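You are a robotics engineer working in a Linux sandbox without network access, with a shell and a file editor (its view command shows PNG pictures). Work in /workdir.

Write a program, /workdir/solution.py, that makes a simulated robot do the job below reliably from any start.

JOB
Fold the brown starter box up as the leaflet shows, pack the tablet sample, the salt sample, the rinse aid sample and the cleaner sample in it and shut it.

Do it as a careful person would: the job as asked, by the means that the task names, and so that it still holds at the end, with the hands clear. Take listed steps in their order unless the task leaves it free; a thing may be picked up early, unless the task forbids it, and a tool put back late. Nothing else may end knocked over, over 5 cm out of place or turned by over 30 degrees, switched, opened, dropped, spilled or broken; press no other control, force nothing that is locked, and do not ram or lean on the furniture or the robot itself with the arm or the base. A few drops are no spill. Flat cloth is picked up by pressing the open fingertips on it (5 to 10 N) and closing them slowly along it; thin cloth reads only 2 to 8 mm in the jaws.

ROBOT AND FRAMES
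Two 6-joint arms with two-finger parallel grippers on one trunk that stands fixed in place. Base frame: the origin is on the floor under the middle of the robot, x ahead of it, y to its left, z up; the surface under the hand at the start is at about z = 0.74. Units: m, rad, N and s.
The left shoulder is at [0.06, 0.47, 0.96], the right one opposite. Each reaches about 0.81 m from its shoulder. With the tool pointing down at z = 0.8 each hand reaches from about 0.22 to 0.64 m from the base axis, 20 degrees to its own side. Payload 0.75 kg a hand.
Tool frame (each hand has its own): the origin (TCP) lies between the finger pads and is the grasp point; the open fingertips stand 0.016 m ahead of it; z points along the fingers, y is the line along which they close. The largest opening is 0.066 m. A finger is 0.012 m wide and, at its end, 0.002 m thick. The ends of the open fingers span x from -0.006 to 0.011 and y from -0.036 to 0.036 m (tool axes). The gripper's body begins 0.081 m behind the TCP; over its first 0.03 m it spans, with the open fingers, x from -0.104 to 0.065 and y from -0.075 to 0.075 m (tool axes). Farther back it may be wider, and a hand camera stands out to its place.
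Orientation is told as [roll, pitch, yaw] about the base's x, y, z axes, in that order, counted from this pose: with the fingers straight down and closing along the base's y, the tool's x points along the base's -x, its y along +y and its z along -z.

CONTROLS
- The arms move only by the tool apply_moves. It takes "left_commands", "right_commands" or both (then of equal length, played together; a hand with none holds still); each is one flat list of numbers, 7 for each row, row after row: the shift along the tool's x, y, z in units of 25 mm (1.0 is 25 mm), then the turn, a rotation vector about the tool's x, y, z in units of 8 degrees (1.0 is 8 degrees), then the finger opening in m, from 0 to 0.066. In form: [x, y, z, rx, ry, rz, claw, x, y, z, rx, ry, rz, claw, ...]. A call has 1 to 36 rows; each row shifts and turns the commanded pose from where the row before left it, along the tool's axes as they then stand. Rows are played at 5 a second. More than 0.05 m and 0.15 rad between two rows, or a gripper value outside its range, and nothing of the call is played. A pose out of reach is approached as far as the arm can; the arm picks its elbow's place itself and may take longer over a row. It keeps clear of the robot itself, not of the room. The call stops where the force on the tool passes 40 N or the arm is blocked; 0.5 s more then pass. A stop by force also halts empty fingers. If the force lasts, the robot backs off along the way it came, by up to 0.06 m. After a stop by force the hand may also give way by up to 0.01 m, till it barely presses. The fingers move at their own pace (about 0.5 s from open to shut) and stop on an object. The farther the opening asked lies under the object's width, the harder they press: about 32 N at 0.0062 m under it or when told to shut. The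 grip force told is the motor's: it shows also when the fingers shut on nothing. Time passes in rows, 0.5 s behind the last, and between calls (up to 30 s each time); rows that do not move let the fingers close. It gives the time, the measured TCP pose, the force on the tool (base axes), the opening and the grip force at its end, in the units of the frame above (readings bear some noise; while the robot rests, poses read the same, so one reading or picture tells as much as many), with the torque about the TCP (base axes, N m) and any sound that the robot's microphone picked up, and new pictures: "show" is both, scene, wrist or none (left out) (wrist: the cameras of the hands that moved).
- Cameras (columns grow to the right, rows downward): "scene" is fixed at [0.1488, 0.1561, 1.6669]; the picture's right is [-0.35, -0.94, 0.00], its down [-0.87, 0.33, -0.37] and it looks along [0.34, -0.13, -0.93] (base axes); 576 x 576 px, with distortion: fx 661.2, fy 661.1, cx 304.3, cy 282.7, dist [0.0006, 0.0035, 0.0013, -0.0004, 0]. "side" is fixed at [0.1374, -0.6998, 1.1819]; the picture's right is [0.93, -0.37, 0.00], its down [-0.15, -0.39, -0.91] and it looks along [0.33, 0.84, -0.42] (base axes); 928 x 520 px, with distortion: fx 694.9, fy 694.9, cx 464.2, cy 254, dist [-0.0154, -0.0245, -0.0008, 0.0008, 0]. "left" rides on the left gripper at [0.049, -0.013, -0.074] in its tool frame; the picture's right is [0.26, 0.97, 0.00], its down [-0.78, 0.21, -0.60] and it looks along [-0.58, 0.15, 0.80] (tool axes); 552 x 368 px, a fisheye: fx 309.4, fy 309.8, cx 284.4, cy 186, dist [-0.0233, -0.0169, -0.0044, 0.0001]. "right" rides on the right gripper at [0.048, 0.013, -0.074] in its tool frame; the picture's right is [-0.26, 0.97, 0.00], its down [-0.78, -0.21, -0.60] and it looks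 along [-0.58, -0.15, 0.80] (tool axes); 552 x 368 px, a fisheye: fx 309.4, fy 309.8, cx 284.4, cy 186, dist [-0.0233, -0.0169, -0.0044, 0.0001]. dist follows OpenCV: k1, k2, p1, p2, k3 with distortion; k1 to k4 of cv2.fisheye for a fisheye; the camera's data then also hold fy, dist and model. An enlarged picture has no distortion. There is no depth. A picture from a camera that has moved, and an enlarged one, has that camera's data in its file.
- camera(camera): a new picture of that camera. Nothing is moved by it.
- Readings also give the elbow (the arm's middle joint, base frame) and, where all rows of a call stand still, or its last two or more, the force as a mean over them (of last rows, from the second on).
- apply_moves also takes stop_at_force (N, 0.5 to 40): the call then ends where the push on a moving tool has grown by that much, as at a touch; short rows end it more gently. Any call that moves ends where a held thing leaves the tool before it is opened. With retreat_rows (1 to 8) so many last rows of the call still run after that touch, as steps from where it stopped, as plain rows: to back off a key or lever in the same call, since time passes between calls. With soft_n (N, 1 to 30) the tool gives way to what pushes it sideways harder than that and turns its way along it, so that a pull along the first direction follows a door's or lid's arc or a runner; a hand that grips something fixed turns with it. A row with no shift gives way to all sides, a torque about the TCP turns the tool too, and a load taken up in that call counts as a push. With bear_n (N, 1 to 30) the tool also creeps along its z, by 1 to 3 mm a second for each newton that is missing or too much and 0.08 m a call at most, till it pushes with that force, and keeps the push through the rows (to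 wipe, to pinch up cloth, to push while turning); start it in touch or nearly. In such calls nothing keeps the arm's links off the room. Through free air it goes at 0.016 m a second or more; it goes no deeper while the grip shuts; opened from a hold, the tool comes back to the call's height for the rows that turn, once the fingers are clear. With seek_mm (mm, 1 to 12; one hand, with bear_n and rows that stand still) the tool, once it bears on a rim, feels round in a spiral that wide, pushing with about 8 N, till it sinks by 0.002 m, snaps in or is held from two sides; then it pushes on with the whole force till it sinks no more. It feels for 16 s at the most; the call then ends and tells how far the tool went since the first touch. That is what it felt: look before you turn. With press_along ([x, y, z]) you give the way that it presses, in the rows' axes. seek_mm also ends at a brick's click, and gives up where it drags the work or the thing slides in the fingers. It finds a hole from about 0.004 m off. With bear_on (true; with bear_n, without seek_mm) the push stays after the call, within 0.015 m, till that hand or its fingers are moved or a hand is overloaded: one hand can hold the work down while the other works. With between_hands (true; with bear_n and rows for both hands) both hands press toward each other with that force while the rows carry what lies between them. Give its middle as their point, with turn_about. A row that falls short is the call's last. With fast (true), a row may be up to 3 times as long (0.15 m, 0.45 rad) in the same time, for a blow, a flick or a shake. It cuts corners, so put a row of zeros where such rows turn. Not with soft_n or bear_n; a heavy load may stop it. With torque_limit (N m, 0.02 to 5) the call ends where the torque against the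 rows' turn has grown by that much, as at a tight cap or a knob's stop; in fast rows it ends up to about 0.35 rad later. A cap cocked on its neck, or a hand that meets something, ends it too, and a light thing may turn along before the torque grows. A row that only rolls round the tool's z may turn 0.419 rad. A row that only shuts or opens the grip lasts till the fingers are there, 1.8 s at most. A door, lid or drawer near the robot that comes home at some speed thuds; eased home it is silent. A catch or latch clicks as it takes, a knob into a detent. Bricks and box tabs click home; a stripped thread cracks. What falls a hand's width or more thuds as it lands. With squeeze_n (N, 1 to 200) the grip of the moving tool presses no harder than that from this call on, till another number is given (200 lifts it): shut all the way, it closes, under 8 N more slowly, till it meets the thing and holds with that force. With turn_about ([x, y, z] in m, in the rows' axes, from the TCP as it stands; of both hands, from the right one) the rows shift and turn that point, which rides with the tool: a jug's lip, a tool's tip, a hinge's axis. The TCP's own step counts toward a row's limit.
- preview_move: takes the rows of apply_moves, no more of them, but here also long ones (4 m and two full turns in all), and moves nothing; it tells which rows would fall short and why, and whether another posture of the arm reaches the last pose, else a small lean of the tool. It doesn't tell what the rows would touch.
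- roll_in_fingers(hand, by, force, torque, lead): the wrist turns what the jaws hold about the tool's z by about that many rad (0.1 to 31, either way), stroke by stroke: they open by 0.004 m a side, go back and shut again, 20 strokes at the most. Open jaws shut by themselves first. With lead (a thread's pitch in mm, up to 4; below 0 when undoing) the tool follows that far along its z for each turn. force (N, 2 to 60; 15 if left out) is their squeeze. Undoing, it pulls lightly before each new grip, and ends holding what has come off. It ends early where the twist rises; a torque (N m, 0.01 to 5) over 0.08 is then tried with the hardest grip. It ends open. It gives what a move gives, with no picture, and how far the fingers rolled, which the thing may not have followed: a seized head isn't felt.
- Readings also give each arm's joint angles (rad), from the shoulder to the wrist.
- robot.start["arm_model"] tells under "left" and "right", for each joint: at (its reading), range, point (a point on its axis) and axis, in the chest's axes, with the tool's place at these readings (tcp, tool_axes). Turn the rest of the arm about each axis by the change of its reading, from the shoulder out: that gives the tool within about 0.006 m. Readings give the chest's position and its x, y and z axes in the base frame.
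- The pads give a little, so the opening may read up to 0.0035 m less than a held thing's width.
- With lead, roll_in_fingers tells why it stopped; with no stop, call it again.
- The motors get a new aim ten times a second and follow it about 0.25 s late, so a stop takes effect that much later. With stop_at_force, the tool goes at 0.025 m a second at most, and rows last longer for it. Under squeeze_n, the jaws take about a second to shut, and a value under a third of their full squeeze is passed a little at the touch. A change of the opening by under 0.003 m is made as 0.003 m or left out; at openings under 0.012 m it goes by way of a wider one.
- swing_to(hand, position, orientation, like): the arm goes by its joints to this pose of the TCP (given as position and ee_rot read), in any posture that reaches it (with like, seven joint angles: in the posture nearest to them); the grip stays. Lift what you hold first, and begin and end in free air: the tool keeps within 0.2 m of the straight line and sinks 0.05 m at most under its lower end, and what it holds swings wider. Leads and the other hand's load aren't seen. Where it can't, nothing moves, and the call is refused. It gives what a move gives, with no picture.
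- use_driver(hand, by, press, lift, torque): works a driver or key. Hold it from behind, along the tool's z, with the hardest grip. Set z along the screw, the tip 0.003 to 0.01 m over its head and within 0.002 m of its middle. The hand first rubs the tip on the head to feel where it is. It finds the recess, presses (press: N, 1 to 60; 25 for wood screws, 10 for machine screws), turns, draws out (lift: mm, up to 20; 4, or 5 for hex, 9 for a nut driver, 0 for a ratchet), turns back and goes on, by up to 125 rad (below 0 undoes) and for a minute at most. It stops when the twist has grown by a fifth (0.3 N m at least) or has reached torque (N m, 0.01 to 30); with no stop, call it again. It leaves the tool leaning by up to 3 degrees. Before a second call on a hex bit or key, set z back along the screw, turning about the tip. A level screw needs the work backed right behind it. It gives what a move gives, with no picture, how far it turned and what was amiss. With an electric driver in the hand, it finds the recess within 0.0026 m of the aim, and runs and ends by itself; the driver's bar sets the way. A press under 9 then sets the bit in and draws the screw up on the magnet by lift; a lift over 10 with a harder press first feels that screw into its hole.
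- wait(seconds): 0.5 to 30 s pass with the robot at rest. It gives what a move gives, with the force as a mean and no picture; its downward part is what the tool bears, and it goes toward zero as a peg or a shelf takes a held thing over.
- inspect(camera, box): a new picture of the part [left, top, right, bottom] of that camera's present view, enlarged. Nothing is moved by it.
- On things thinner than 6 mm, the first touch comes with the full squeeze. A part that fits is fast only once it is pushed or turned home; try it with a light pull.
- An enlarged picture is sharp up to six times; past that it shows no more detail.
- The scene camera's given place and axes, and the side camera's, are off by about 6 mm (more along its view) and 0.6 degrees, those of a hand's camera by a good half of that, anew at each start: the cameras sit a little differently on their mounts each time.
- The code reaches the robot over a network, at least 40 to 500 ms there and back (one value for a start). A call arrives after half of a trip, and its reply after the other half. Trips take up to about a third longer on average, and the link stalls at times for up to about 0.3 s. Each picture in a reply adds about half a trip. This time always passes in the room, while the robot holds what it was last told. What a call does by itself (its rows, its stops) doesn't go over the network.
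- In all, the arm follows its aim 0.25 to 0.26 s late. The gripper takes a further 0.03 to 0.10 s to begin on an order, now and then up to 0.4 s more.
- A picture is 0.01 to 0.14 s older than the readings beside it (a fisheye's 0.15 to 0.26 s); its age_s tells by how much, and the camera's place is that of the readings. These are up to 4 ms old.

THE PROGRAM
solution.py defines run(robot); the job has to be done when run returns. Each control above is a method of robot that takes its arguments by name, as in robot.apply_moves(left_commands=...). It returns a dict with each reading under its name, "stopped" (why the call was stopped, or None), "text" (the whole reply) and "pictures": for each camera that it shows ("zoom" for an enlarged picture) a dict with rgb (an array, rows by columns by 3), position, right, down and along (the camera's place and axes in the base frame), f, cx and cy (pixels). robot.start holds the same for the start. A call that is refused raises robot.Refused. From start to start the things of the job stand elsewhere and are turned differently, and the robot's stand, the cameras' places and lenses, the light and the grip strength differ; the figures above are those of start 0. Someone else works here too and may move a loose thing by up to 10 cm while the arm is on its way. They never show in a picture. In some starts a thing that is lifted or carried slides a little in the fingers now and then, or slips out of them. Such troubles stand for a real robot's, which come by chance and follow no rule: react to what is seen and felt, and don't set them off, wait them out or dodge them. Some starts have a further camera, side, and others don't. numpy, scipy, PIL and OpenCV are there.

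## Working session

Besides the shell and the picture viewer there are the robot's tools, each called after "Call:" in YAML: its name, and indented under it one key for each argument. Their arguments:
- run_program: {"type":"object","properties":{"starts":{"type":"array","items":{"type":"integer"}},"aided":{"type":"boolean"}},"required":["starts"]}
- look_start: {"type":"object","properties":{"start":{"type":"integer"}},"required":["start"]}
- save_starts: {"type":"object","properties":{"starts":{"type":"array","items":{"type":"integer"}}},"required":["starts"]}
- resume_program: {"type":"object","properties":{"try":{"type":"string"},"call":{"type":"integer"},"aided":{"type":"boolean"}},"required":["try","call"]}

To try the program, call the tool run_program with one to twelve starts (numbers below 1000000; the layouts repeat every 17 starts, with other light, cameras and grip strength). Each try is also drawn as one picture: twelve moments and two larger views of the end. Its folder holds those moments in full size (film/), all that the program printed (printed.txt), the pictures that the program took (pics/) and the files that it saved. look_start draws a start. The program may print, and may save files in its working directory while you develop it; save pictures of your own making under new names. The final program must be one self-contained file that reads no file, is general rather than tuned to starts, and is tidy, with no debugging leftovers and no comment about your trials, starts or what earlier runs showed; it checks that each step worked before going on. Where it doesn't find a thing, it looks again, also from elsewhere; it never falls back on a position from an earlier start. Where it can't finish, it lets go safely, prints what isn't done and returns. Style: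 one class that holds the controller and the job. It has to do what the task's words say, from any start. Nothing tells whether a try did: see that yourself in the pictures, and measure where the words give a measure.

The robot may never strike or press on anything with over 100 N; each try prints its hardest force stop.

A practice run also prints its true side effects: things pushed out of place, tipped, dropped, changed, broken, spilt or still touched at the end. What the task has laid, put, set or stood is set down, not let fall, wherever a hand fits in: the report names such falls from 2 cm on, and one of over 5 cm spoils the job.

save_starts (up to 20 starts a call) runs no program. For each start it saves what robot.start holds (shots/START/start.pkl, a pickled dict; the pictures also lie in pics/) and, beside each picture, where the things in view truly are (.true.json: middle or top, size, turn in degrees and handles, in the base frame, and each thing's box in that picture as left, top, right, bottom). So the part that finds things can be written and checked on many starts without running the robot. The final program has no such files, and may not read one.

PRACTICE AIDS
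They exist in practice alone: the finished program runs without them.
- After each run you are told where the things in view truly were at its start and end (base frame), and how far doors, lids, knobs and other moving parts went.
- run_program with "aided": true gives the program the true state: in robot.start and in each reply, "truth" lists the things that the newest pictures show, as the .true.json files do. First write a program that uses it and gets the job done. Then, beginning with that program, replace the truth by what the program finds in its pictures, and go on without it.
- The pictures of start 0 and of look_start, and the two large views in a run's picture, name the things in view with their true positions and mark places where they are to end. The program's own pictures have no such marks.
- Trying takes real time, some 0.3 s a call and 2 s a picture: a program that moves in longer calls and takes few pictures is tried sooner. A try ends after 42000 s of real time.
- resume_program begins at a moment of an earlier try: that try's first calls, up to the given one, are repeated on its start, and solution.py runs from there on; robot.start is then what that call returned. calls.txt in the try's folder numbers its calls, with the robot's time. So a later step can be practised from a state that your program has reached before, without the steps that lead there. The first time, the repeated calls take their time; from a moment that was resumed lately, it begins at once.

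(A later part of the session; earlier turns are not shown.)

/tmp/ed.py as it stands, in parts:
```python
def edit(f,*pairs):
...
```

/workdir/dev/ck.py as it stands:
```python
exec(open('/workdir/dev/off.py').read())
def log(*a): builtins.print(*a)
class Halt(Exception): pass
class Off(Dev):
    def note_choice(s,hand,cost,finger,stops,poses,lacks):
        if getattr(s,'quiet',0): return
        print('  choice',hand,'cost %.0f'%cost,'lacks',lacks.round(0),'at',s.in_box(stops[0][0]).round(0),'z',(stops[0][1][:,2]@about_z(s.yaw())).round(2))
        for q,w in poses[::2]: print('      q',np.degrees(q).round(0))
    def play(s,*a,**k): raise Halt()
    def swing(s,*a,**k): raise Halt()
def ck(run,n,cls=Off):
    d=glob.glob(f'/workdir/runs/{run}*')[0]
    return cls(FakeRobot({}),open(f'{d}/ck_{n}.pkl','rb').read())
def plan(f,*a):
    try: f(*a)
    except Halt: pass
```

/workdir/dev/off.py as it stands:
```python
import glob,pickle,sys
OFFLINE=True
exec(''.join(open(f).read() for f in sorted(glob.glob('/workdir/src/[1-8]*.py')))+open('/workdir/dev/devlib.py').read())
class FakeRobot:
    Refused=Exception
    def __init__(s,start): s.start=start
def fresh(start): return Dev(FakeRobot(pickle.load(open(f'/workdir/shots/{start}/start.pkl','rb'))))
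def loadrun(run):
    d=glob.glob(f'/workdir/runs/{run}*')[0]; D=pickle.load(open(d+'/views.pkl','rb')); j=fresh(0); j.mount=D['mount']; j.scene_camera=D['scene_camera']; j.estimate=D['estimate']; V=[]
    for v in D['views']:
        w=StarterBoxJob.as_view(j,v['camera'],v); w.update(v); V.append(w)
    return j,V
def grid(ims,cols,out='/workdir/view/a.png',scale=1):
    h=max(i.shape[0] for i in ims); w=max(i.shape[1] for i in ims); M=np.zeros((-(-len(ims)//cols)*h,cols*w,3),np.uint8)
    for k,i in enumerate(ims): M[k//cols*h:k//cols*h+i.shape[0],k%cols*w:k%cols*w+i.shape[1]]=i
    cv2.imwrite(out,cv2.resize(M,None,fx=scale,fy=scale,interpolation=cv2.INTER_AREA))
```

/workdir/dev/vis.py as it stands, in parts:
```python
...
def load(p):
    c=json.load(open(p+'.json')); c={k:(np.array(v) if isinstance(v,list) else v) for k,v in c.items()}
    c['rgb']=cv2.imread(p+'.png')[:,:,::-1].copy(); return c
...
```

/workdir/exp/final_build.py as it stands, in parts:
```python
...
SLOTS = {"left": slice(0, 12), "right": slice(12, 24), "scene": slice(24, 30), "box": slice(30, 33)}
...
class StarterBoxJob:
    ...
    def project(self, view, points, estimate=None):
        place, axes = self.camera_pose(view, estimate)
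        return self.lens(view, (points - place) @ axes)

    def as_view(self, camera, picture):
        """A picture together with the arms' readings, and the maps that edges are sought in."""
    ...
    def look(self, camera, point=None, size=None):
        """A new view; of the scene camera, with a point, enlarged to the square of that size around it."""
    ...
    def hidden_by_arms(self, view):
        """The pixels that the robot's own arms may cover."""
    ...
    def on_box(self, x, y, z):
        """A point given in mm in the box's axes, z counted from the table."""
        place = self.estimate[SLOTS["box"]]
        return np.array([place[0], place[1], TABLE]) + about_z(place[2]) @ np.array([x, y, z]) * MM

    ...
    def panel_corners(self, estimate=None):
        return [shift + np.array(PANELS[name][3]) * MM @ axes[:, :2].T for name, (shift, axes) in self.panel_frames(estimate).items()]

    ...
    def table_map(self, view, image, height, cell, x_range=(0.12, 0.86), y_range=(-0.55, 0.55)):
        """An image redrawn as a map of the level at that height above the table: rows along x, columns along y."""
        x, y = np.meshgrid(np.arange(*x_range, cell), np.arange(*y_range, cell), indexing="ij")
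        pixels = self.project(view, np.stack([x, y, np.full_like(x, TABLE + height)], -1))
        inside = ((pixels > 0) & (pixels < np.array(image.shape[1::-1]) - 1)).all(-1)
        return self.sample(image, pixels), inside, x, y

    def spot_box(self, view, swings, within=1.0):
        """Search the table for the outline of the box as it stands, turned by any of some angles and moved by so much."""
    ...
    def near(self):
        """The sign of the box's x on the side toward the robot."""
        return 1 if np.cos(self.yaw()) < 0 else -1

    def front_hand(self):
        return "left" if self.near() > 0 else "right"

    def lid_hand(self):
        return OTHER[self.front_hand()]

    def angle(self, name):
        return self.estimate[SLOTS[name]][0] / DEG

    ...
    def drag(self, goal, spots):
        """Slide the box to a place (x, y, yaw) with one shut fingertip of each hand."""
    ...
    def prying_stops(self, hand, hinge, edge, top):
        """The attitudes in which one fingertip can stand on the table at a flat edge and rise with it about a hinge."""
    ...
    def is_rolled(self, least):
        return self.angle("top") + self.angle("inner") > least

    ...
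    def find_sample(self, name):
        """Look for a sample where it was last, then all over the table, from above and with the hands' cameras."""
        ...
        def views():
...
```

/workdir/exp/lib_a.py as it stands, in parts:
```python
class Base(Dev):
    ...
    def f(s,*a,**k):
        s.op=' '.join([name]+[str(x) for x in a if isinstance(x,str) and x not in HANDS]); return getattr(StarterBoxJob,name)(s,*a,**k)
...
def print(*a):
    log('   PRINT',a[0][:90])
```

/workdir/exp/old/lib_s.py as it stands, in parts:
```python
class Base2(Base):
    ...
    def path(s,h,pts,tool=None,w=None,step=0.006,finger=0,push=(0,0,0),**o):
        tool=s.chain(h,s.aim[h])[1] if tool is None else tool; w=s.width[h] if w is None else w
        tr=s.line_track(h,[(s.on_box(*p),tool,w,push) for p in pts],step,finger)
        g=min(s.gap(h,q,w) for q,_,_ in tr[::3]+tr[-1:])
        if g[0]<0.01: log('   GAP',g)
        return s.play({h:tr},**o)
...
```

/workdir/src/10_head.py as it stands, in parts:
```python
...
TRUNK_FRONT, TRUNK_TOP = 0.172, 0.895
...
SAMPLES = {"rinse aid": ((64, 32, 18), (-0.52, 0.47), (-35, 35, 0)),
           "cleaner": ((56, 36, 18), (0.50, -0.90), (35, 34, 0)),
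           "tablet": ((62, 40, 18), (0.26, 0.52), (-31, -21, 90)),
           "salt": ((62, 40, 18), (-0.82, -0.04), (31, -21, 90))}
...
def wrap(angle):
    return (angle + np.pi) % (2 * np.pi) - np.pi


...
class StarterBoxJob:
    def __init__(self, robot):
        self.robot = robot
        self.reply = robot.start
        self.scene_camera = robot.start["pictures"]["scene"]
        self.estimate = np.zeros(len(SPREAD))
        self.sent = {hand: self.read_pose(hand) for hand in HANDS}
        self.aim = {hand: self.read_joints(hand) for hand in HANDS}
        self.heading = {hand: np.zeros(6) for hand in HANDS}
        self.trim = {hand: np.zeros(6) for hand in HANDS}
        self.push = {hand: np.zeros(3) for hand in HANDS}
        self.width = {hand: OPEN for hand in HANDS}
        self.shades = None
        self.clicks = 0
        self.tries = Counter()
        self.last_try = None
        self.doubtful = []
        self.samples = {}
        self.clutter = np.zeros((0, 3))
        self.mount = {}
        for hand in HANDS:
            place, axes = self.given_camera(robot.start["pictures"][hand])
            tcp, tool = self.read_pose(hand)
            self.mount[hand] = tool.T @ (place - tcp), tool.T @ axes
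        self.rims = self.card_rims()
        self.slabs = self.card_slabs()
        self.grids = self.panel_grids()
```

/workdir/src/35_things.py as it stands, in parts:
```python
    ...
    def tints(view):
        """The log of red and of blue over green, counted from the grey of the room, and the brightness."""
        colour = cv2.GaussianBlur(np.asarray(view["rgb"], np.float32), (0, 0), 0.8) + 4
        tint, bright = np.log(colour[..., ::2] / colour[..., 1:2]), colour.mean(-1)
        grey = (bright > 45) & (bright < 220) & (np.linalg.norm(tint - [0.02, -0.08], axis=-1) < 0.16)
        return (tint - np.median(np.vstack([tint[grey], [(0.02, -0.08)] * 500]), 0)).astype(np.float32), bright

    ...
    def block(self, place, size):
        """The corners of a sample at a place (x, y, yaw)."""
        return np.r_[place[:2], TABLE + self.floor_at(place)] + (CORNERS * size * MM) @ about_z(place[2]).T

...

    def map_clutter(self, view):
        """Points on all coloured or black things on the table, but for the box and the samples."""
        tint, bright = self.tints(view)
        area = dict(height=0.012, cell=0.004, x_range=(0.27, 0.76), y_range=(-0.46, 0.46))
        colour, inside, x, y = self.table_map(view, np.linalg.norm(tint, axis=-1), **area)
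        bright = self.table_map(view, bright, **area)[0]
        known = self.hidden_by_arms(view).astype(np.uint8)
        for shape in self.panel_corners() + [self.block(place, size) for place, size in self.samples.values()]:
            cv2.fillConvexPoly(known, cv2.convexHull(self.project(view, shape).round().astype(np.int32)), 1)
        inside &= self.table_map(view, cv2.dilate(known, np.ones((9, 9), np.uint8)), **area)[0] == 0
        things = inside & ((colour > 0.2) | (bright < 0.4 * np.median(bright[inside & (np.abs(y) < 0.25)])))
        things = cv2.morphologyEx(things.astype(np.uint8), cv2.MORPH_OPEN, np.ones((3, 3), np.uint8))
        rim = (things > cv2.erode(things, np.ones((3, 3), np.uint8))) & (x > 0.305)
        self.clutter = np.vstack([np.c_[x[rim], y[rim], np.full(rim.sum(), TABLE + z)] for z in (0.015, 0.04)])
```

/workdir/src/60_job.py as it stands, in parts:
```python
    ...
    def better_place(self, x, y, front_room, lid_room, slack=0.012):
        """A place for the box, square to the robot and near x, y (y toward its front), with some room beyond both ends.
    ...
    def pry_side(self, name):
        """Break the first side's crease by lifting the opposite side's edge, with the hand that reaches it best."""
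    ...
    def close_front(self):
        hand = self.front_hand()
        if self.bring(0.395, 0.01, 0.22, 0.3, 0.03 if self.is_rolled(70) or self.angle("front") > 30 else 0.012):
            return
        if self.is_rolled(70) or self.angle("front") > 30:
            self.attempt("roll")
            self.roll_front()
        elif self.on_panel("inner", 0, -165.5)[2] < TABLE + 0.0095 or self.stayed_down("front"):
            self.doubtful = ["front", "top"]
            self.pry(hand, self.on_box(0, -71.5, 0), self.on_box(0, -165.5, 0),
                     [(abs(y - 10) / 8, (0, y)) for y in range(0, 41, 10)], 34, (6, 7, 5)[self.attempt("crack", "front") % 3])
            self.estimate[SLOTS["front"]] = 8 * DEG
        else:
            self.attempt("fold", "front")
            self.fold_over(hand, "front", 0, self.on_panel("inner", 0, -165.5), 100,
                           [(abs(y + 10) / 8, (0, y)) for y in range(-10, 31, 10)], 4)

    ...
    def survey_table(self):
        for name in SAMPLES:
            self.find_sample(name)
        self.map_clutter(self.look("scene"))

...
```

```bash
cd /workdir && ls runs/115_start26/pics | grep png | tail -20 | tr '\n' ' '; ls runs/115_start27/pics | grep png | tail -20 | tr '\n' ' '; cat src/50_pack*
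```

```text
126_zoom.png 146_zoom.png 153_zoom.png 157_left.png 164_right.png 183_zoom.png 190_zoom.png 194_left.png 201_right.png 219_zoom.png 226_zoom.png 227_zoom.png 228_scene.png 229_zoom.png 230_zoom.png 234_left.png 236_zoom.png 240_right.png 242_zoom.png 243_zoom.png 120_zoom.png 127_zoom.png 132_left.png 139_right.png 161_zoom.png 168_zoom.png 172_left.png 179_right.png 202_zoom.png 208_zoom.png 209_zoom.png 210_scene.png 211_zoom.png 212_zoom.png 216_left.png 218_zoom.png 219_zoom.png 223_right.png 226_zoom.png 227_zoom.png 
    # ------------------------------------------------------------------ packing

    def obstacles(self, skip=()):
        """Points on the card, on the samples and on all else that stands about, but for the named."""
        points = [self.card_points(skip), self.clutter]
        for name, (place, size) in self.samples.items():
            if name not in skip:
                corners = self.block(place, size)[1::2]
                points += [np.linspace(a, b, 8) for a in corners for b in corners]
        return np.vstack(points)

    def find_sample(self, name):
        """Look for a sample where it was last, then all over the table, from above and with the hands' cameras."""
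        last = np.r_[self.samples[name][0][:2], TABLE] if name in self.samples else None

        def views():
            if last is not None:
                yield self.look("scene", last, 0.34)
                yield from self.glance(self.nearer_hand(last), last)
            yield self.look("scene")
            for y in (0.15, -0.15, 0.0, 0.3, -0.3):
                for x in (0.6, 0.42):
                    yield from self.glance("left" if y >= 0 else "right", np.array([x, y, TABLE]))

        best = (0.65, None, None)
        for view in views():
            quality, place, size = self.spot_sample(view, name)
            if quality > 0:
                quality += 0.06 * (last is not None and np.linalg.norm(place[:2] - last[:2]) < 0.015)
                quality += 0.12 * (self.floor_at(place) > 0) - 0.1 * (place[0] > 0.76)
                best = max(best, (quality, place, size), key=lambda match: match[0])
            if best[0] > 0.84:
                break
        self.samples.pop(name, None)
        if best[1] is not None:
            self.samples[name] = best[1:]

    @staticmethod
    def nearer_hand(point):
        return min(HANDS, key=lambda hand: np.linalg.norm(point - SHOULDER[hand]))

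    def is_packed(self, name):
        """Whether a sample was last seen on the box's floor, clear of where the wings and the flap come down.

        It has to lie in its own berth too, unless it has been laid there in vain for some times."""
        if name not in self.samples:
            return False
        corners = np.array([self.in_box(corner) for corner in self.block(*self.samples[name])])
        astray = np.linalg.norm(corners.mean(0)[:2] - SAMPLES[name][2][:2]) > 9 and self.tries["pack", name] < 4
        return bool(np.all(np.abs(corners[:, :2] - [0, 1]) < [80, 59.5])) and not astray

    def carrying_stops(self, name, hand, place, berth):
        """Ways to take a sample by its long sides and lay it on the card; the hand leans along it to reach farther."""
        start, end = np.r_[place[:2], TABLE + self.floor_at(place)], self.on_box(*berth[:2], CARD)
        grip, options = self.samples[name][1][1] * MM, []
        gap = grip + 0.012 if self.in_tray(start) else min(grip + 0.024, OPEN)
        for heading in np.arange(-2, 3) * 180 + place[2] / DEG:
            for last in np.arange(-3, 4) * 180 + self.yaw() / DEG + berth[2]:
                if abs(heading - self.bearing(hand, start)) > 135 or abs(last - self.bearing(hand, end)) > 135:
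                    continue
                for tilt in range(-10, 36, 5):
                    for lean in (-10, -5, 0, 5, 10):
                        for ease in {0, lean}:
                            rise = UP * (0.004 + abs(np.sin(lean * DEG)) * grip / 2)
                            first, final = attitude(heading, tilt) @ about_x(lean * DEG), attitude(last, tilt) @ about_x(ease * DEG)
                            options.append((abs(tilt - 5) / 5 + abs(lean) / 2 + abs(ease) / 4 + abs(last - heading) / 60, 0,
                                            [(start + rise, first, gap, FREE), (end + rise, final, grip + 0.01, FREE)]))
        cost, _, stops, _ = self.rate(hand, options, self.obstacles([name]))
        return cost, hand, stops

    def in_tray(self, point):
        return bool(np.all(np.abs(self.in_box(point)[:2]) < [91, 71]))

    def plan_carry(self, name):
        """The best way for a sample to its berth. If one hand can't go all the way, the other takes it over on the open lid."""
        place, berth = self.samples[name][0], SAMPLES[name][2]
        plans = [self.carrying_stops(name, hand, place, berth) for hand in HANDS]
        if min(plan[0] for plan in plans) > EASY_COST and self.floor_at(place) == 0:
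            for y in (150, 180):
                cost, hand, stops = self.carrying_stops(name, self.lid_hand(), place, (0, y, 90))
                onward = self.carrying_stops(name, self.front_hand(), np.r_[stops[1][0][:2], self.yaw() + np.pi / 2], berth)
                plans.append((max(cost, onward[0]), hand, stops))
        return min(plans, key=lambda plan: plan[0])

    def lies_awkwardly(self, name):
        """Whether a sample on the table is hard for both hands to take, wherever it is to go."""
        place = self.samples[name][0]
        here = (*self.in_box(np.r_[place[:2], TABLE])[:2], (place[2] - self.yaw()) / DEG)
        return self.floor_at(place) == 0 and all(self.carrying_stops(name, hand, place, here)[0] > 8 for hand in HANDS)

    def pulling_stops(self, name, hand):
        """Ways to draw a sample nearer with two fingertips on its top, turning it to point toward the shoulder."""
        place, size = self.samples[name]
        top, axes = np.r_[place[:2], TABLE + (size[2] + 2) * MM], about_z(place[2])
        bearing, others = self.bearing(hand, top), cKDTree(np.vstack([self.obstacles([name]), self.footprint()])[:, :2])
        swing = np.clip(wrap(2 * (bearing * DEG - place[2])) / 2 / DEG, -50, 50)
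        face = (np.array(size[:2]) / 2 - [7, 6]) * MM
        nearest = -np.sign(about_z(bearing * DEG)[:, 0] @ axes)[:2] * face
        options = []
        for veer in range(-75, 76, 15):
            way = about_z((bearing + veer) * DEG)[:, 0]
            for length in (0.015, 0.03, 0.045, 0.06, 0.075):
                path = np.linspace(top - way * 0.01, top - way * length, 5)[:, :2]
                room = others.query(path)[0].min()
                lack = max(0, 0.048 - room) + 0.1 * (room < min(0.038, others.query(top[:2])[0]))
                far = max(0, np.linalg.norm(path[-1] - SHOULDER[hand][:2]) - 0.61)
                # A sample that is almost out of reach is touched near its corner, and follows like a trailer.
                for offset, turned in ((0, swing), (0.5, 0), (0.9, 0)):
                    jaws = np.abs(about_z((bearing - turned / 2) * DEG)[:, 1] @ axes)[:2]
                    width = 2 * (face * (1 - offset) / np.maximum(jaws, 0.1)).min()
                    touch = top + axes[:, :2] @ nearest * offset
                    for tilt in (25, 35, 42, 48):
                        first, final = (attitude(bearing + turned * share, tilt) for share in (-0.5, 0.5))
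                        options.append((lack * 3000 + far * 300 + tilt / 10 + offset * 20, 0,
                                        [(touch + UP * 0.01 - first[:, 2] * 0.025, first, OPEN, FREE),
                                         (touch, first, width, FREE), (touch - way * length, final, width, FREE)]))
        cost, _, stops, _ = self.rate(hand, options, self.obstacles([name]))
        return cost, hand, stops

    def confirm_sample(self, hand, name):
        """Look from close by whether a sample still lies where it was seen, and tell by how much it is off."""
        self.settle(hand, 1.5 * MM)
        self.reply = self.robot.wait(seconds=0.5)
        place = self.samples[name][0]
        quality, seen, _ = self.spot_sample(self.look(hand), name, place)
        self.note_seen(name, quality, seen)
        if quality < 0.55 or np.linalg.norm(seen[:2] - place[:2]) > 0.015 or abs(wrap(2 * (seen[2] - place[2]))) > 24 * DEG:
            raise Setback(f"the {name} sample is no longer where it was")
        return np.r_[seen[:2] - place[:2], 0]

    def pull_sample(self, name):
        cost, hand, stops = min((self.pulling_stops(name, hand) for hand in HANDS), key=lambda plan: plan[0])
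        if cost > WORST_COST:
            raise Setback(f"the {name} sample is out of reach")
        hover, (point, tool, width, _), (goal, turned, _, _) = stops
        self.come_down(hand, hover)
        shift = self.confirm_sample(hand, name)
        self.glide(hand, point + shift + UP * 0.01, width=width)
        self.settle(hand, 1.5 * MM)
        self.play({hand: self.line_track(hand, [(point + shift + UP * 0.002, tool, width, FREE), (point + shift, tool, width, -UP * 3),
                                                (goal + shift, turned, width, -UP * 3)], 0.003)})
        self.withdraw(hand)

    def footprint(self):
        return np.vstack([shift + self.grids[name] @ axes.T for name, (shift, axes) in self.panel_frames().items()])

    def holds(self, hand, size):
        return -5 * MM < self.reply[hand + "_width"] - size[1] * MM < 6 * MM

    def pack(self, name):
        """Lay a sample in its berth, or bring it within better reach."""
        cost, hand, ((point, tool, gap, _), (end, final, loose, _)) = self.plan_carry(name)
        size = self.samples[name][1]
        if cost > EASY_COST and self.lies_awkwardly(name) and self.attempt("pull", name) < 6:
            return self.pull_sample(name)
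        self.attempt("pack", name)
        if cost > WORST_COST:
            raise Setback(f"there is no room to take the {name} sample")
        self.come_down(hand, (point + UP * 0.012 - tool[:, 2] * 0.035, tool, gap, FREE))
        # What the hand's camera sees otherwise than the scene's holds for the berth too, if that is close by.
        shift = self.confirm_sample(hand, name)
        point, end = point + shift, end + shift * (np.linalg.norm(end - point) < 0.03)
        self.play({hand: self.line_track(hand, [(point + UP * 0.02, tool, gap, FREE), (point, tool, gap, FREE)], 0.006)})
        self.settle(hand, 1.5 * MM, 2)
        self.set_width(hand, 0.0, squeeze_n=7)
        self.reply = self.robot.wait(seconds=0.5)
        if not self.holds(hand, size):
            raise Setback(f"the {name} sample was missed")
        inside = np.clip(self.in_box(point)[:2], (-140, -120), (140, 290))
        outside = self.on_box(*inside, 0) * [1, 1, 0] + UP * point[2]
        way = [(point + UP * 0.026, tool), (outside + UP * 0.026, tool), (outside + UP * 0.054, tool), (end + UP * 0.051, final)]
        try:
            self.lay_down(hand, way, end, loose)
        except Setback:
            if self.holds(hand, size):
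                above = np.r_[self.tip(hand)[:2], end[2] + 0.054], self.chain(hand, self.aim[hand])[1]
                self.lay_down(hand, [above, (point + UP * 0.054, tool)], point, gap)
            raise
        self.samples[name] = np.r_[end[:2], np.arctan2(final[1, 1], final[0, 1]) + np.pi / 2], size
        self.withdraw(hand, -final[:, 2] * 0.02)

    def lay_down(self, hand, way, end, width):
        """Carry what the hand holds along a way of (point, tool axes), set it down gently and let go."""
        self.play({hand: self.line_track(hand, [(spot, axes, 0.0, FREE) for spot, axes in way], 0.012)}, True)
        self.glide(hand, end + UP * 0.025, step=0.008, carrying=True)
        self.settle(hand, 2 * MM, 2)
        tool = way[-1][1]
        self.play({hand: self.line_track(hand, [(end + UP * 0.003, tool, 0.0, FREE), (end, tool, 0.0, -UP * 1.5)], 0.004)})
        self.set_width(hand, width)

    def note_seen(self, name, quality, seen):
        pass
```

```bash
cd /workdir && export OMP_NUM_THREADS=1 OPENBLAS_NUM_THREADS=1 && cat > dev/t_pry.py <<'E'
exec(open('/workdir/dev/ck.py').read())
for run,n in(('115_start26',2),('115_start27',1),('115_start31',3)):
    j=ck(run,n); j.quiet=1; side=j.near(); sign=side
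    for x in(0.385,0.40,0.41,0.42,0.43):
        out=[]
        for y in(0.0,0.035,0.07,0.1):
            j.estimate[SLOTS['box']]=x,side*y,np.pi*(side>0); r=[]
            for hand,end in((j.front_hand(),-1),(j.lid_hand(),1)):
                hinge,edge=j.on_box(sign*91.5,end*45,0),j.on_box(-sign*136.5,end*45,0)
                r.append('%3.0f'%j.prying_stops(hand,hinge,edge,38)[0])
            out.append('/'.join(r))
        print(run,x,'   '.join(out))
E
python3 dev/t_pry.py; grep -h "pry\|drag" runs/115_start{17,21,24,29,33,22,32}/log.txt | grep -B1 "pry.*side" | cut -c1-120
```

```text
115_start26 0.385   5/  5     3/ 10     2/ 69     1/520
115_start26 0.4   8/  8     5/ 17     9/264     2/520
115_start26 0.41  11/ 11     9/ 73    24/520     2/520
115_start26 0.42  17/ 16    21/194    25/520     5/520
115_start26 0.43  77/ 62    32/448    25/520    15/520
115_start27 0.385   5/  5     3/ 10     2/ 88     1/538
115_start27 0.4   8/  8     5/ 20     3/283     2/538
115_start27 0.41  11/ 11     5/ 91     4/538     2/538
115_start27 0.42  16/ 16     8/212     5/538     3/538
115_start27 0.43  68/ 81    12/466     6/538     4/538
115_start31 0.385   5/  5     3/ 10     2/ 73     1/523
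115_start31 0.4   8/  8     5/ 17     3/268     2/523
115_start31 0.41  11/ 11     5/ 76     4/523     2/523
115_start31 0.42  16/ 16     8/197     5/523     3/523
115_start31 0.43  73/ 66    12/451     6/523     4/523
 2 c98 t150 drag |  =>  @390,36,-180   
 3 c131 t210 pry | top  => side+9    
--
 6 c206 t347 drag |  =>  @388,33,-181   
 7 c240 t409 pry | top side+41 side-4 front4 back12 => side+13    
--
 2 c101 t167 drag |  =>  @390,36,-180   
 3 c132 t229 pry | top  => side+8    
 4 c168 t298 pry | top side+40 side-5 front4 back12 => side+14    
--
 1 c87 t128 drag |  =>  @392,26,176   
 2 c120 t189 pry | l17[0, 0, 4, 0] top side+38 side-6 back11 wing+5 => side+7    
 3 c155 t253 pry | l17[0, 0, 4, 0] top side+40 side-8 back12 wing+8 => side+14    
--
15 c517 t932 pry | top top7 => top4    
16 c551 t994 pry | top inner8 top20 front36 side+86 => front16 top11    
--
 1 c81 t122 drag |  =>  @390,38,178   
 2 c112 t184 pry | top side+37 side-6 front4 back11 => side+9    
--
 2 c100 t144 drag |  =>  @387,-33,2   
 3 c135 t206 pry | top  => side-8    
 4 c169 t269 pry | top side-41 side+6 front4 back12 => side-14    
--
26 c852 t1496 drag |  =>  @391,-52,1   
 1 c104 t151 pry | top side-37 side+6 front3 back11 => side-9    
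 2 c138 t212 pry | top side-40 side+4 front4 back12 => side-15    
--
 2 c98 t153 drag |  =>  @397,64,177   
 3 c129 t215 pry | r21 top side+37 side-6 front4 back11 => side+12    
```

```bash
cd /workdir && export OMP_NUM_THREADS=1 OPENBLAS_NUM_THREADS=1 && cat > dev/t_edge.py <<'E'
exec(open('/workdir/dev/off.py').read())
import os
def profile(j,v):
    known=j.hidden_by_arms(v).astype(np.uint8)
    for shape in j.panel_corners(): cv2.fillConvexPoly(known,cv2.convexHull(j.project(v,shape).round().astype(np.int32)),1)
    area=dict(height=0.0,cell=0.002,x_range=(0.14,0.42),y_range=(-0.4,0.4))
    hid,inside,x,y=j.table_map(v,cv2.dilate(known,np.ones((9,9),np.uint8)),**area)
    free=cv2.erode((inside&(hid==0)).astype(np.uint8),np.ones((9,1),np.uint8))>0
    ch=0
    for name,scale in(('brown',0.06),('light',0.3)):
        im=cv2.blur(j.table_map(v,v[name],**area)[0],(5,3))
        ch=ch+np.abs(np.roll(im,3,0)-np.roll(im,-3,0))/scale
    p=np.array([np.median(r[f]) if f.sum()>20 else 0 for r,f in zip(ch,free)]); p[:4]=p[-4:]=0
    return x[:,0],p,free.sum(1)
def show(tag,j,v):
    x,p,n=profile(j,v); pk=[i for i in range(3,len(p)-3) if p[i]==p[i-3:i+4].max() and p[i]>0.25]
    print(tag,' '.join('%.0f:%.2f(%d)'%(x[i]*1e3,p[i],n[i]) for i in pk))
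if __name__=='__main__':
  for n in range(17):
    j=fresh(n); v=j.as_view('scene',j.robot.start['pictures']['scene']); j.spot_box(v,range(0,360,3)); show(n,j,v)
  for d in sorted(glob.glob('/workdir/runs/11[05]*')):
    j,V=loadrun(d.split('/')[-1]); c=pickle.loads(open(d+'/ck_0.pkl','rb').read()); j.estimate=c['estimate']
    W=[v for v in V if v['camera']=='scene' and v.get('model')=='radial']
    show(d[-11:],j,W[1])
E
python3 dev/t_edge.py
```

```text
0 170:3.18(232) 224:1.98(192) 246:0.32(169) 320:0.26(90) 330:0.29(91) 352:0.36(82) 408:0.38(32)
1 164:2.53(260) 174:3.76(265) 198:1.23(276) 218:0.37(282) 236:1.90(228)
2 178:2.78(235) 198:0.30(228) 216:0.44(221) 238:1.74(218)
3 166:3.02(286) 222:2.15(298) 298:1.35(26)
4 158:2.24(176) 184:0.52(174) 202:0.43(169) 226:2.33(171) 254:0.27(136)
5 186:2.20(397) 230:2.00(263) 258:0.39(150)
6 172:3.21(357) 194:0.27(338) 230:2.24(248) 258:0.28(206) 358:0.64(23)
7 180:2.86(347) 222:0.51(212) 240:2.04(171)
8 182:2.89(400) 236:2.33(298)
9 160:3.20(224) 170:4.18(212) 226:1.21(215) 238:1.18(189) 288:2.61(112) 332:2.35(95) 346:0.71(82)
10 178:2.93(284) 264:0.74(320) 284:4.05(253)
11 184:2.44(359) 228:2.06(207) 236:1.97(174) 334:0.40(97) 358:0.43(79) 380:0.29(31)
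12 170:3.27(373) 230:2.41(365)
13 182:2.99(311) 214:0.40(249) 238:1.82(203)
14 180:3.38(235) 244:0.25(162) 284:1.55(172)
15 150:3.71(247) 216:2.37(165) 244:0.26(123) 256:5.54(118) 268:2.49(100)
16 148:2.79(353) 158:4.43(349) 186:1.41(340) 198:1.20(336) 222:2.22(328) 250:0.28(213)
/110_start1 186:3.25(296) 224:0.33(317) 236:0.31(324) 250:0.32(332) 292:1.58(160)
110_start11 178:2.55(363) 220:2.06(205) 228:1.99(175)
110_start13 172:3.02(305) 204:0.39(244) 228:1.86(211) 340:0.46(116) 370:0.29(134)
110_start14 172:3.24(295) 210:0.30(305) 240:0.27(257) 278:1.68(230)
110_start15 150:3.16(328) 170:4.90(354) 212:0.29(342) 234:2.35(317) 262:0.25(258)
/110_start2 184:2.53(334) 204:0.36(339) 222:0.58(343) 242:2.31(349)
/110_start3 180:3.18(285) 196:0.26(303) 236:2.07(349) 346:0.28(145) 372:0.27(162)
/110_start5 188:2.28(400) 236:2.03(276) 258:0.38(211)
/110_start6 176:3.15(356) 196:0.26(338) 236:2.23(241) 262:0.28(203)
/110_start8 176:2.98(400) 232:2.56(291)
115_start17 158:1.82(242) 170:2.96(242) 182:1.07(236) 196:0.42(209) 228:2.93(182) 254:0.40(176) 340:0.28(152)
115_start21 188:2.74(297) 228:2.08(228) 238:1.84(218)
115_start22 172:3.93(400) 192:0.96(400) 214:0.28(400) 232:2.49(282) 258:0.30(209)
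115_start24 178:2.74(209) 200:0.51(197) 234:3.35(126)
115_start26 180:3.31(261) 280:2.05(165)
115_start27 172:3.38(335) 204:1.37(346) 216:1.46(350) 266:0.38(270) 282:1.57(246)
115_start29 172:3.38(348) 184:1.47(350) 206:0.33(354) 232:2.30(360) 258:0.28(345)
115_start31 172:2.69(139) 222:0.46(177) 240:0.41(177) 278:2.10(192)
115_start32 178:3.58(311) 204:0.40(296) 230:2.59(245)
115_start33 184:2.65(383) 234:2.35(386) 258:0.26(285)
```

```bash
cd /workdir && sed -n 4,17p runs/115_start17/log.txt | cut -c1-220; grep -h "tilt_box side" runs/11[05]*/log.txt | cut -c1-170
```

```text
 3 c131 t210 pry | top  => side+9    
 4 c149 t241 drag |  =>  @424,35,-180   
 5 c185 t308 fold_over side+ | held side+18 => side+20 @429,34,178 d[5, -1, -1]  
 6 c206 t347 drag |  =>  @388,33,-181   
 7 c240 t409 pry | top side+41 side-4 front4 back12 => side+13    
 8 c257 t440 drag |  =>  @427,35,-180   
 9 c295 t507 fold_over side+ | held side+150 ear+-39 rear+-39 => side+94 ear+-40 rear+-41    
10 c318 t548 drag |  =>  @363,36,-179   
   STOP call 334 stopped in row 5 (left hand): the held thing left the tool; the commanded p
11 c358 t616 tilt_box side- | r27[0, 0, 0, 7] held side-2 side+87 top side-4 side+87 => side+82 side-8 @345,39,-176 d[-18, 3, 3]  
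12 c400 t685 tilt_box side- | l46[0, 23, 0, 0] held side+79 side-43 top side+78 side-44 wing-29 => side-20    
13 c438 t753 fold_over side- | held side-141 ear--12 rear--12 => side-86 ear--9 rear--9   a0.74/0.76 
14 c454 t786 drag |  =>  @357,7,-179   
15 c488 t850 fold_ear ear- | held ear-134 side-75 rear--9 => side-74 ear-77    
 7 c272 t524 tilt_box side- | held side+89 side-39 top side+89 side-39 back12 wing-5 => side-15    
 7 c275 t504 tilt_box side- | held side+94 side-36 top side-36 back10 wing-6 => side-14    
 8 c283 t577 tilt_box side- | held side+92 side-37 top side-37 back10 wing-6 => side-15    
 8 c258 t468 tilt_box side- | held side+89 side-38 top side-38 back11 wing-5 => side-14   a0.74/0.90 
 9 c310 t584 tilt_box side- | held side+88 side-38 top side+88 side-39 back10 wing-7 => side-15    
 7 c275 t461 tilt_box side- | held side+89 side-36 top side-36 back9 wing-6 => side-14    
 7 c266 t425 tilt_box side- | held side+87 side-37 top side-37 back10 wing-6 => side-15    
 7 c276 t464 tilt_box side+ | held side-92 side+37 top side+37 back5 wing+13 => side+15    
 9 c296 t477 tilt_box side- | held side+87 side-38 top side-38 back10 wing-6 => side-14    ERR  [-1, 0, -1]
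 8 c286 t481 tilt_box side- | held side+85 side-39 top side-39 back9 wing-8 => side-15    
11 c358 t616 tilt_box side- | r27[0, 0, 0, 7] held side-2 side+87 top side-4 side+87 => side+82 side-8 @345,39,-176 d[-18, 3, 3]  
12 c400 t685 tilt_box side- | l46[0, 23, 0, 0] held side+79 side-43 top side+78 side-44 wing-29 => side-20    
 8 c282 t513 tilt_box side- | held side+90 side-39 top side-39 back12 wing-5 => side-15    
 6 c256 t415 tilt_box side+ | held side-93 side+36 top side+37 back4 wing+12 => side+14    
 7 c271 t460 tilt_box side- | held side+89 side-39 top side-39 back12 wing-5 => side-14    
 6 c235 t409 tilt_box side- | held side+84 side-38 top side+84 side-38 back11 wing-6 => side-14    
 9 c278 t494 tilt_box side- | held side+88 side-38 top side-38 back11 wing-5 => side-14    
 7 c250 t427 tilt_box side- | r25[0, 0, 0, 9] held side+90 side-39 top side-39 back12 wing-5 => side-15    
 8 c285 t475 tilt_box side+ | held side-87 side+38 top side+38 back11 wing+5 => side+15    
```

```bash
cd /workdir && export OMP_NUM_THREADS=1 OPENBLAS_NUM_THREADS=1 && cp -r src exp/old/src_115 && cat > /tmp/e.py <<'E'
import sys; sys.path.insert(0,'dev')
from ed import edit
edit('src/10_head.py','''        self.clutter = np.zeros((0, 3))
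''','''        self.clutter = np.zeros((0, 3))
        self.table_edge = TRUNK_FRONT
''')
edit('src/35_things.py',('    def map_clutter(self, view):','        things = inside &'),'''    def bare_table(self, view, **area):
        """Of a map of the table, the cells that neither the arms nor the box nor the samples cover; and their x and y."""
        known = self.hidden_by_arms(view).astype(np.uint8)
        for shape in self.panel_corners() + [self.block(place, size) for place, size in self.samples.values()]:
            cv2.fillConvexPoly(known, cv2.convexHull(self.project(view, shape).round().astype(np.int32)), 1)
        covered, inside, x, y = self.table_map(view, cv2.dilate(known, np.ones((9, 9), np.uint8)), **area)
        return inside & (covered == 0), x, y

    def find_table_edge(self, view):
        """The table's near edge is the farthest line, short of the box's middle, at which the look changes all along."""
        area = dict(height=0.0, cell=0.002, x_range=(0.14, self.on_box(0, 0, 0)[0] - 0.04), y_range=(-0.4, 0.4))
        bare, x, _ = self.bare_table(view, **area)
        bare = cv2.erode(bare.astype(np.uint8), np.ones((9, 1), np.uint8), borderValue=0) > 0
        change = 0.0
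        for name, contrast in (("brown", 0.06), ("light", 0.3)):
            image = cv2.blur(self.table_map(view, view[name], **area)[0], (5, 3))
            change += np.abs(np.roll(image, 3, 0) - np.roll(image, -3, 0)) / contrast
        lines = np.array([np.percentile(row[cells], 40) if cells.sum() > 50 else 0 for row, cells in zip(change, bare)])
        peaks = (lines > 0.8) & (lines >= np.roll(lines, 1)) & (lines >= np.roll(lines, -1))
        self.table_edge = x[peaks, 0].max(initial=TRUNK_FRONT)

    def map_clutter(self, view):
        """Points on all coloured or black things on the table, but for the box and the samples."""
        tint, bright = self.tints(view)
        area = dict(height=0.012, cell=0.004, x_range=(self.table_edge + 0.02, 0.76), y_range=(-0.46, 0.46))
        colour, bright = (self.table_map(view, image, **area)[0] for image in (np.linalg.norm(tint, axis=-1), bright))
        inside, x, y = self.bare_table(view, **area)
        things = inside &''')
E
cat dev/ed.py
```

```text
def edit(f,*pairs):
    s=open(f).read()
    for a,b in zip(pairs[::2],pairs[1::2]):
        if isinstance(a,tuple):
            i=s.index(a[0]); k=s.index(a[1],i) if a[1] else len(s); s=s[:i]+b+s[k:]
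        else:
            assert s.count(a)==1,(s.count(a),a); s=s.replace(a,b)
    open(f,'w').write(s)
```

```bash
cd /workdir && export OMP_NUM_THREADS=1 OPENBLAS_NUM_THREADS=1 && python3 - <<'E'
s=open('/tmp/e.py').read().replace("""        things = inside &''')""","""''')""")
s+='''
edit('src/35_things.py',"        rim = (things > cv2.erode(things, np.ones((3, 3), np.uint8))) & (x > 0.305)","        rim = things > cv2.erode(things, np.ones((3, 3), np.uint8))")
edit('src/60_job.py',("    def better_place(","    def pry_side("),\'\'\'    def better_place(self, x, y, front_room, lid_room, slack=0.012, inset=0.05):
        """A place for the box, square to the robot and near x, y (y toward its front); None if the box lies about there.

        It leaves some room beyond both ends, and its middle lies at least by the inset within the table's edge."""
        side, place = self.near(), self.estimate[SLOTS["box"]]
        x = max(x, self.table_edge + inset + 0.005)
        beside = side * self.clutter[np.abs(self.clutter[:, 0] - x) < 0.14, 1]
        low, high = beside[beside < -0.1].max(initial=-1) + lid_room, beside[beside > 0.1].min(initial=1) - front_room
        low, high = min(low, (low + high) / 2), max(high, (low + high) / 2)
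        goal = np.array([x, side * np.clip(y, low, high), np.pi * (side > 0)])
        if (abs(place[0] - x) < slack and abs(place[1] - goal[1]) < 2 * slack and abs(wrap(place[2] - goal[2])) < 7.5 * slack
                and low - slack < side * place[1] < high + slack and place[0] > self.table_edge + inset):
            return None
        return goal

    def bring(self, *where, **limits):
        """Slide the box to a better place, if there is one, and tell whether there was."""
        goal = self.better_place(*where, **limits)
        if goal is not None:
            on_lid = next((y for y in (175, 155, 135) if self.on_box(0, y, 0)[0] > self.table_edge + 0.015), 95)
            self.drag(goal, {self.front_hand(): (0, -90 if self.angle("front") < 5 else 10), self.lid_hand(): (0, on_lid)})
        return goal is not None

\'\'\',
"""        if self.bring(np.clip(self.on_box(0, 0, 0)[0], 0.37, 0.385) if first else x, 0.035, 0.22, 0.3):
            return
        if first:
            return self.pry_side(name)
""","""        if first:
            x = max(np.clip(self.on_box(0, 0, 0)[0], 0.37, 0.385), self.table_edge + BEARING_INSET)
            if not self.bring(x, 0.035 + max(0, x - 0.385), 0.22, 0.3, inset=BEARING_INSET):
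                self.pry_side(name)
            return
        if self.bring(x, 0.035, 0.22, 0.3):
            return
""",
"""        if self.bring(x, 0.07, 0.095, 0.335):""","""        if self.bring(x, 0.07, 0.095, 0.335, inset=BEARING_INSET - 0.005 if sign == self.near() else 0.05):""",
"""    def survey_table(self):
        for name in SAMPLES:
            self.find_sample(name)
        self.map_clutter(self.look("scene"))
""","""    def survey_table(self):
        for name in SAMPLES:
            self.find_sample(name)
        view = self.look("scene")
        self.find_table_edge(view)
        self.map_clutter(view)
""")
edit('src/10_head.py',"HOVER = 0.11\\n","""HOVER = 0.11

# A crease on the robot's side is broken only with the box's middle this far within the table's edge, which bears it.
BEARING_INSET = 0.118
""")
'''
open('/tmp/e.py','w').write(s)
E
python3 /tmp/e.py && cat > dev/t_edge2.py <<'E'
exec(open('/workdir/dev/ck.py').read())
import re
for d in sorted(glob.glob('/workdir/runs/11[05]*')):
    name=d.split('/')[-1]
    D=pickle.load(open(d+'/views.pkl','rb'))
    W=[i for i,v in enumerate(D['views']) if v['camera']=='scene' and v.get('model')=='radial']
    out=[]
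    for k in(1,-1):
        n=0 if k==1 else None
        if k==-1:
            L=[l for l in open(d+'/log.txt') if re.match(r'\s*\d+ c',l)]; P=[i for i,l in enumerate(L) if 'pack' in l or 'pull' in l]
            if not P: continue
            n=P[0]-1
        j=Off(FakeRobot({}),open(f'{d}/ck_{max(n,1) if k==1 else n}.pkl','rb').read()); 
        if k==1: j.estimate=pickle.loads(open(f'{d}/ck_0.pkl','rb').read())['estimate']
        old=j.clutter.copy(); v=D['views'][W[k]]; w=StarterBoxJob.as_view(j,v['camera'],v); w.update(v)
        j.find_table_edge(w); j.map_clutter(w); c=j.clutter
        f=lambda c:(c[(c[:,0]<0.52)&(c[:,1]<0),1].max(initial=-1).round(3),c[(c[:,0]<0.52)&(c[:,1]>0),1].min(initial=1).round(3))
        out.append('edge %.3f old %s new %s'%(j.table_edge,np.array(f(old)),np.array(f(c))) if k==1 else 'late edge %.3f'%j.table_edge)
    print(name,*out)
E
python3 dev/t_edge2.py
```

```text
110_start1 edge 0.240 old [-0.29  0.34] new [-0.29  0.34] late edge 0.240
110_start11 edge 0.228 old [-0.44  0.19] new [-0.44  0.19] late edge 0.228
110_start13 edge 0.228 old [-0.44  0.19] new [-0.44  0.19] late edge 0.228
110_start14 edge 0.278 old [-0.29  0.34] new [-0.29  0.34] late edge 0.278
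110_start15 edge 0.236 old [-0.24  0.39] new [-0.24  0.39] late edge 0.236
110_start2 edge 0.242 old [-0.44  0.19] new [-0.44  0.19] late edge 0.242
110_start3 edge 0.236 old [-0.44  0.19] new [-0.44  0.19] late edge 0.236
110_start5 edge 0.236 old [-0.43  0.2 ] new [-0.43  0.2 ] late edge 0.236
110_start6 edge 0.236 old [-0.34  0.29] new [-0.34  0.29] late edge 0.234
110_start8 edge 0.230 old [-0.34  0.29] new [-0.34  0.29] late edge 0.232
115_start17 edge 0.228 old [-0.33  0.3 ] new [-0.33  0.3 ] late edge 0.228
115_start21 edge 0.238 old [-0.34  0.29] new [-0.34  0.29] late edge 0.238
115_start22 edge 0.234 old [-0.43  0.2 ] new [-0.43  0.2 ] late edge 0.234
115_start24 edge 0.236 old [-0.38  0.25] new [-0.38  0.25] late edge 0.236
115_start26 edge 0.280 old [-0.28  0.34] new [-0.28  0.34]
115_start27 edge 0.280 old [-0.33  0.3 ] new [-0.33  0.3 ]
115_start29 edge 0.232 old [-0.28  0.34] new [-0.28  0.34] late edge 0.232
115_start31 edge 0.278 old [-0.29  0.34] new [-0.29  0.34] late edge 0.278
115_start32 edge 0.240 old [-0.24  0.39] new [-0.24  0.39] late edge 0.238
115_start33 edge 0.234 old [-0.28  0.35] new [-0.28  0.35] late edge 0.234
```

```bash
cd /workdir && export OMP_NUM_THREADS=1 OPENBLAS_NUM_THREADS=1 && python3 - <<'E'
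import sys; sys.path.insert(0,'dev')
from ed import edit
edit('src/60_job.py',"""        if self.bring(0.395, 0.01, 0.22, 0.3, 0.03 if self.is_rolled(70) or self.angle("front") > 30 else 0.012):
            return
        if self.is_rolled(70) or self.angle("front") > 30:
""","""        raised = self.is_rolled(70) or self.angle("front") > 30
        if self.bring(0.395, 0.01, 0.22, 0.3, 0.03 if raised else 0.012, inset=0.1):
            return
        if raised:
""")
E
awk 'length>128{print FILENAME":"FNR": "length": "$0}' src/*
```

```text
src/30_vision.py:55: 130:         view["dark"] = cv2.GaussianBlur(cv2.morphologyEx(view["light"], cv2.MORPH_BLACKHAT, np.ones((7, 7), np.uint8)), (0, 0), 1)
src/30_vision.py:145: 134:         return [shift + np.array(PANELS[name][3]) * MM @ axes[:, :2].T for name, (shift, axes) in self.panel_frames(estimate).items()]
src/30_vision.py:298: 133:         return sum(match["weights"] @ match["good"] for match in matches) / max(20, sum(match["weights"].sum() for match in matches))
src/30_vision.py:419: 130:             wide = [self.look(camera)] if camera == "scene" else self.glance(camera, self.on_box(0, 0, 0), 0.36) if camera else []
src/40_fold.py:157: 130:             stops.append((hinge + outward * length + down * below, tool, width, forward * (angle > first) * 1.5 - outward * bite))
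src/40_fold.py:171: 134:                                       straddling(inward, min(tilt, 15), lean, flip), width, forward * (0.04 + angle / 2000) / radius))
src/40_fold.py:241: 144:                                             [(point, tool, 0.036, FREE) for point in (top - UP * 0.016, hinge + UP * 0.029 - inward * 0.0025)]))
src/40_fold.py:315: 129:         for name, angle in (("side+", 89), ("side-", 89), ("ear+", 90), ("ear-", 90), ("front", 90), ("top", 80), ("inner", 99)):
src/40_fold.py:436: 129:         for name, angle in (("back", 88), ("lid", 92), ("flap", 86), ("rear+", 89), ("rear-", 89), ("wing+", 92), ("wing-", 92)):
src/50_pack.py:66: 132:                             first, final = attitude(heading, tilt) @ about_x(lean * DEG), attitude(last, tilt) @ about_x(ease * DEG)
src/50_pack.py:141: 135:         self.play({hand: self.line_track(hand, [(point + shift + UP * 0.002, tool, width, FREE), (point + shift, tool, width, -UP * 3),
src/50_pack.py:172: 129:         way = [(point + UP * 0.026, tool), (outside + UP * 0.026, tool), (outside + UP * 0.054, tool), (end + UP * 0.051, final)]
src/60_job.py:172: 129:         self.persist("sliding the box within reach of both hands", lambda: self.better_place(*where) is None, self.bring, *where)
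```

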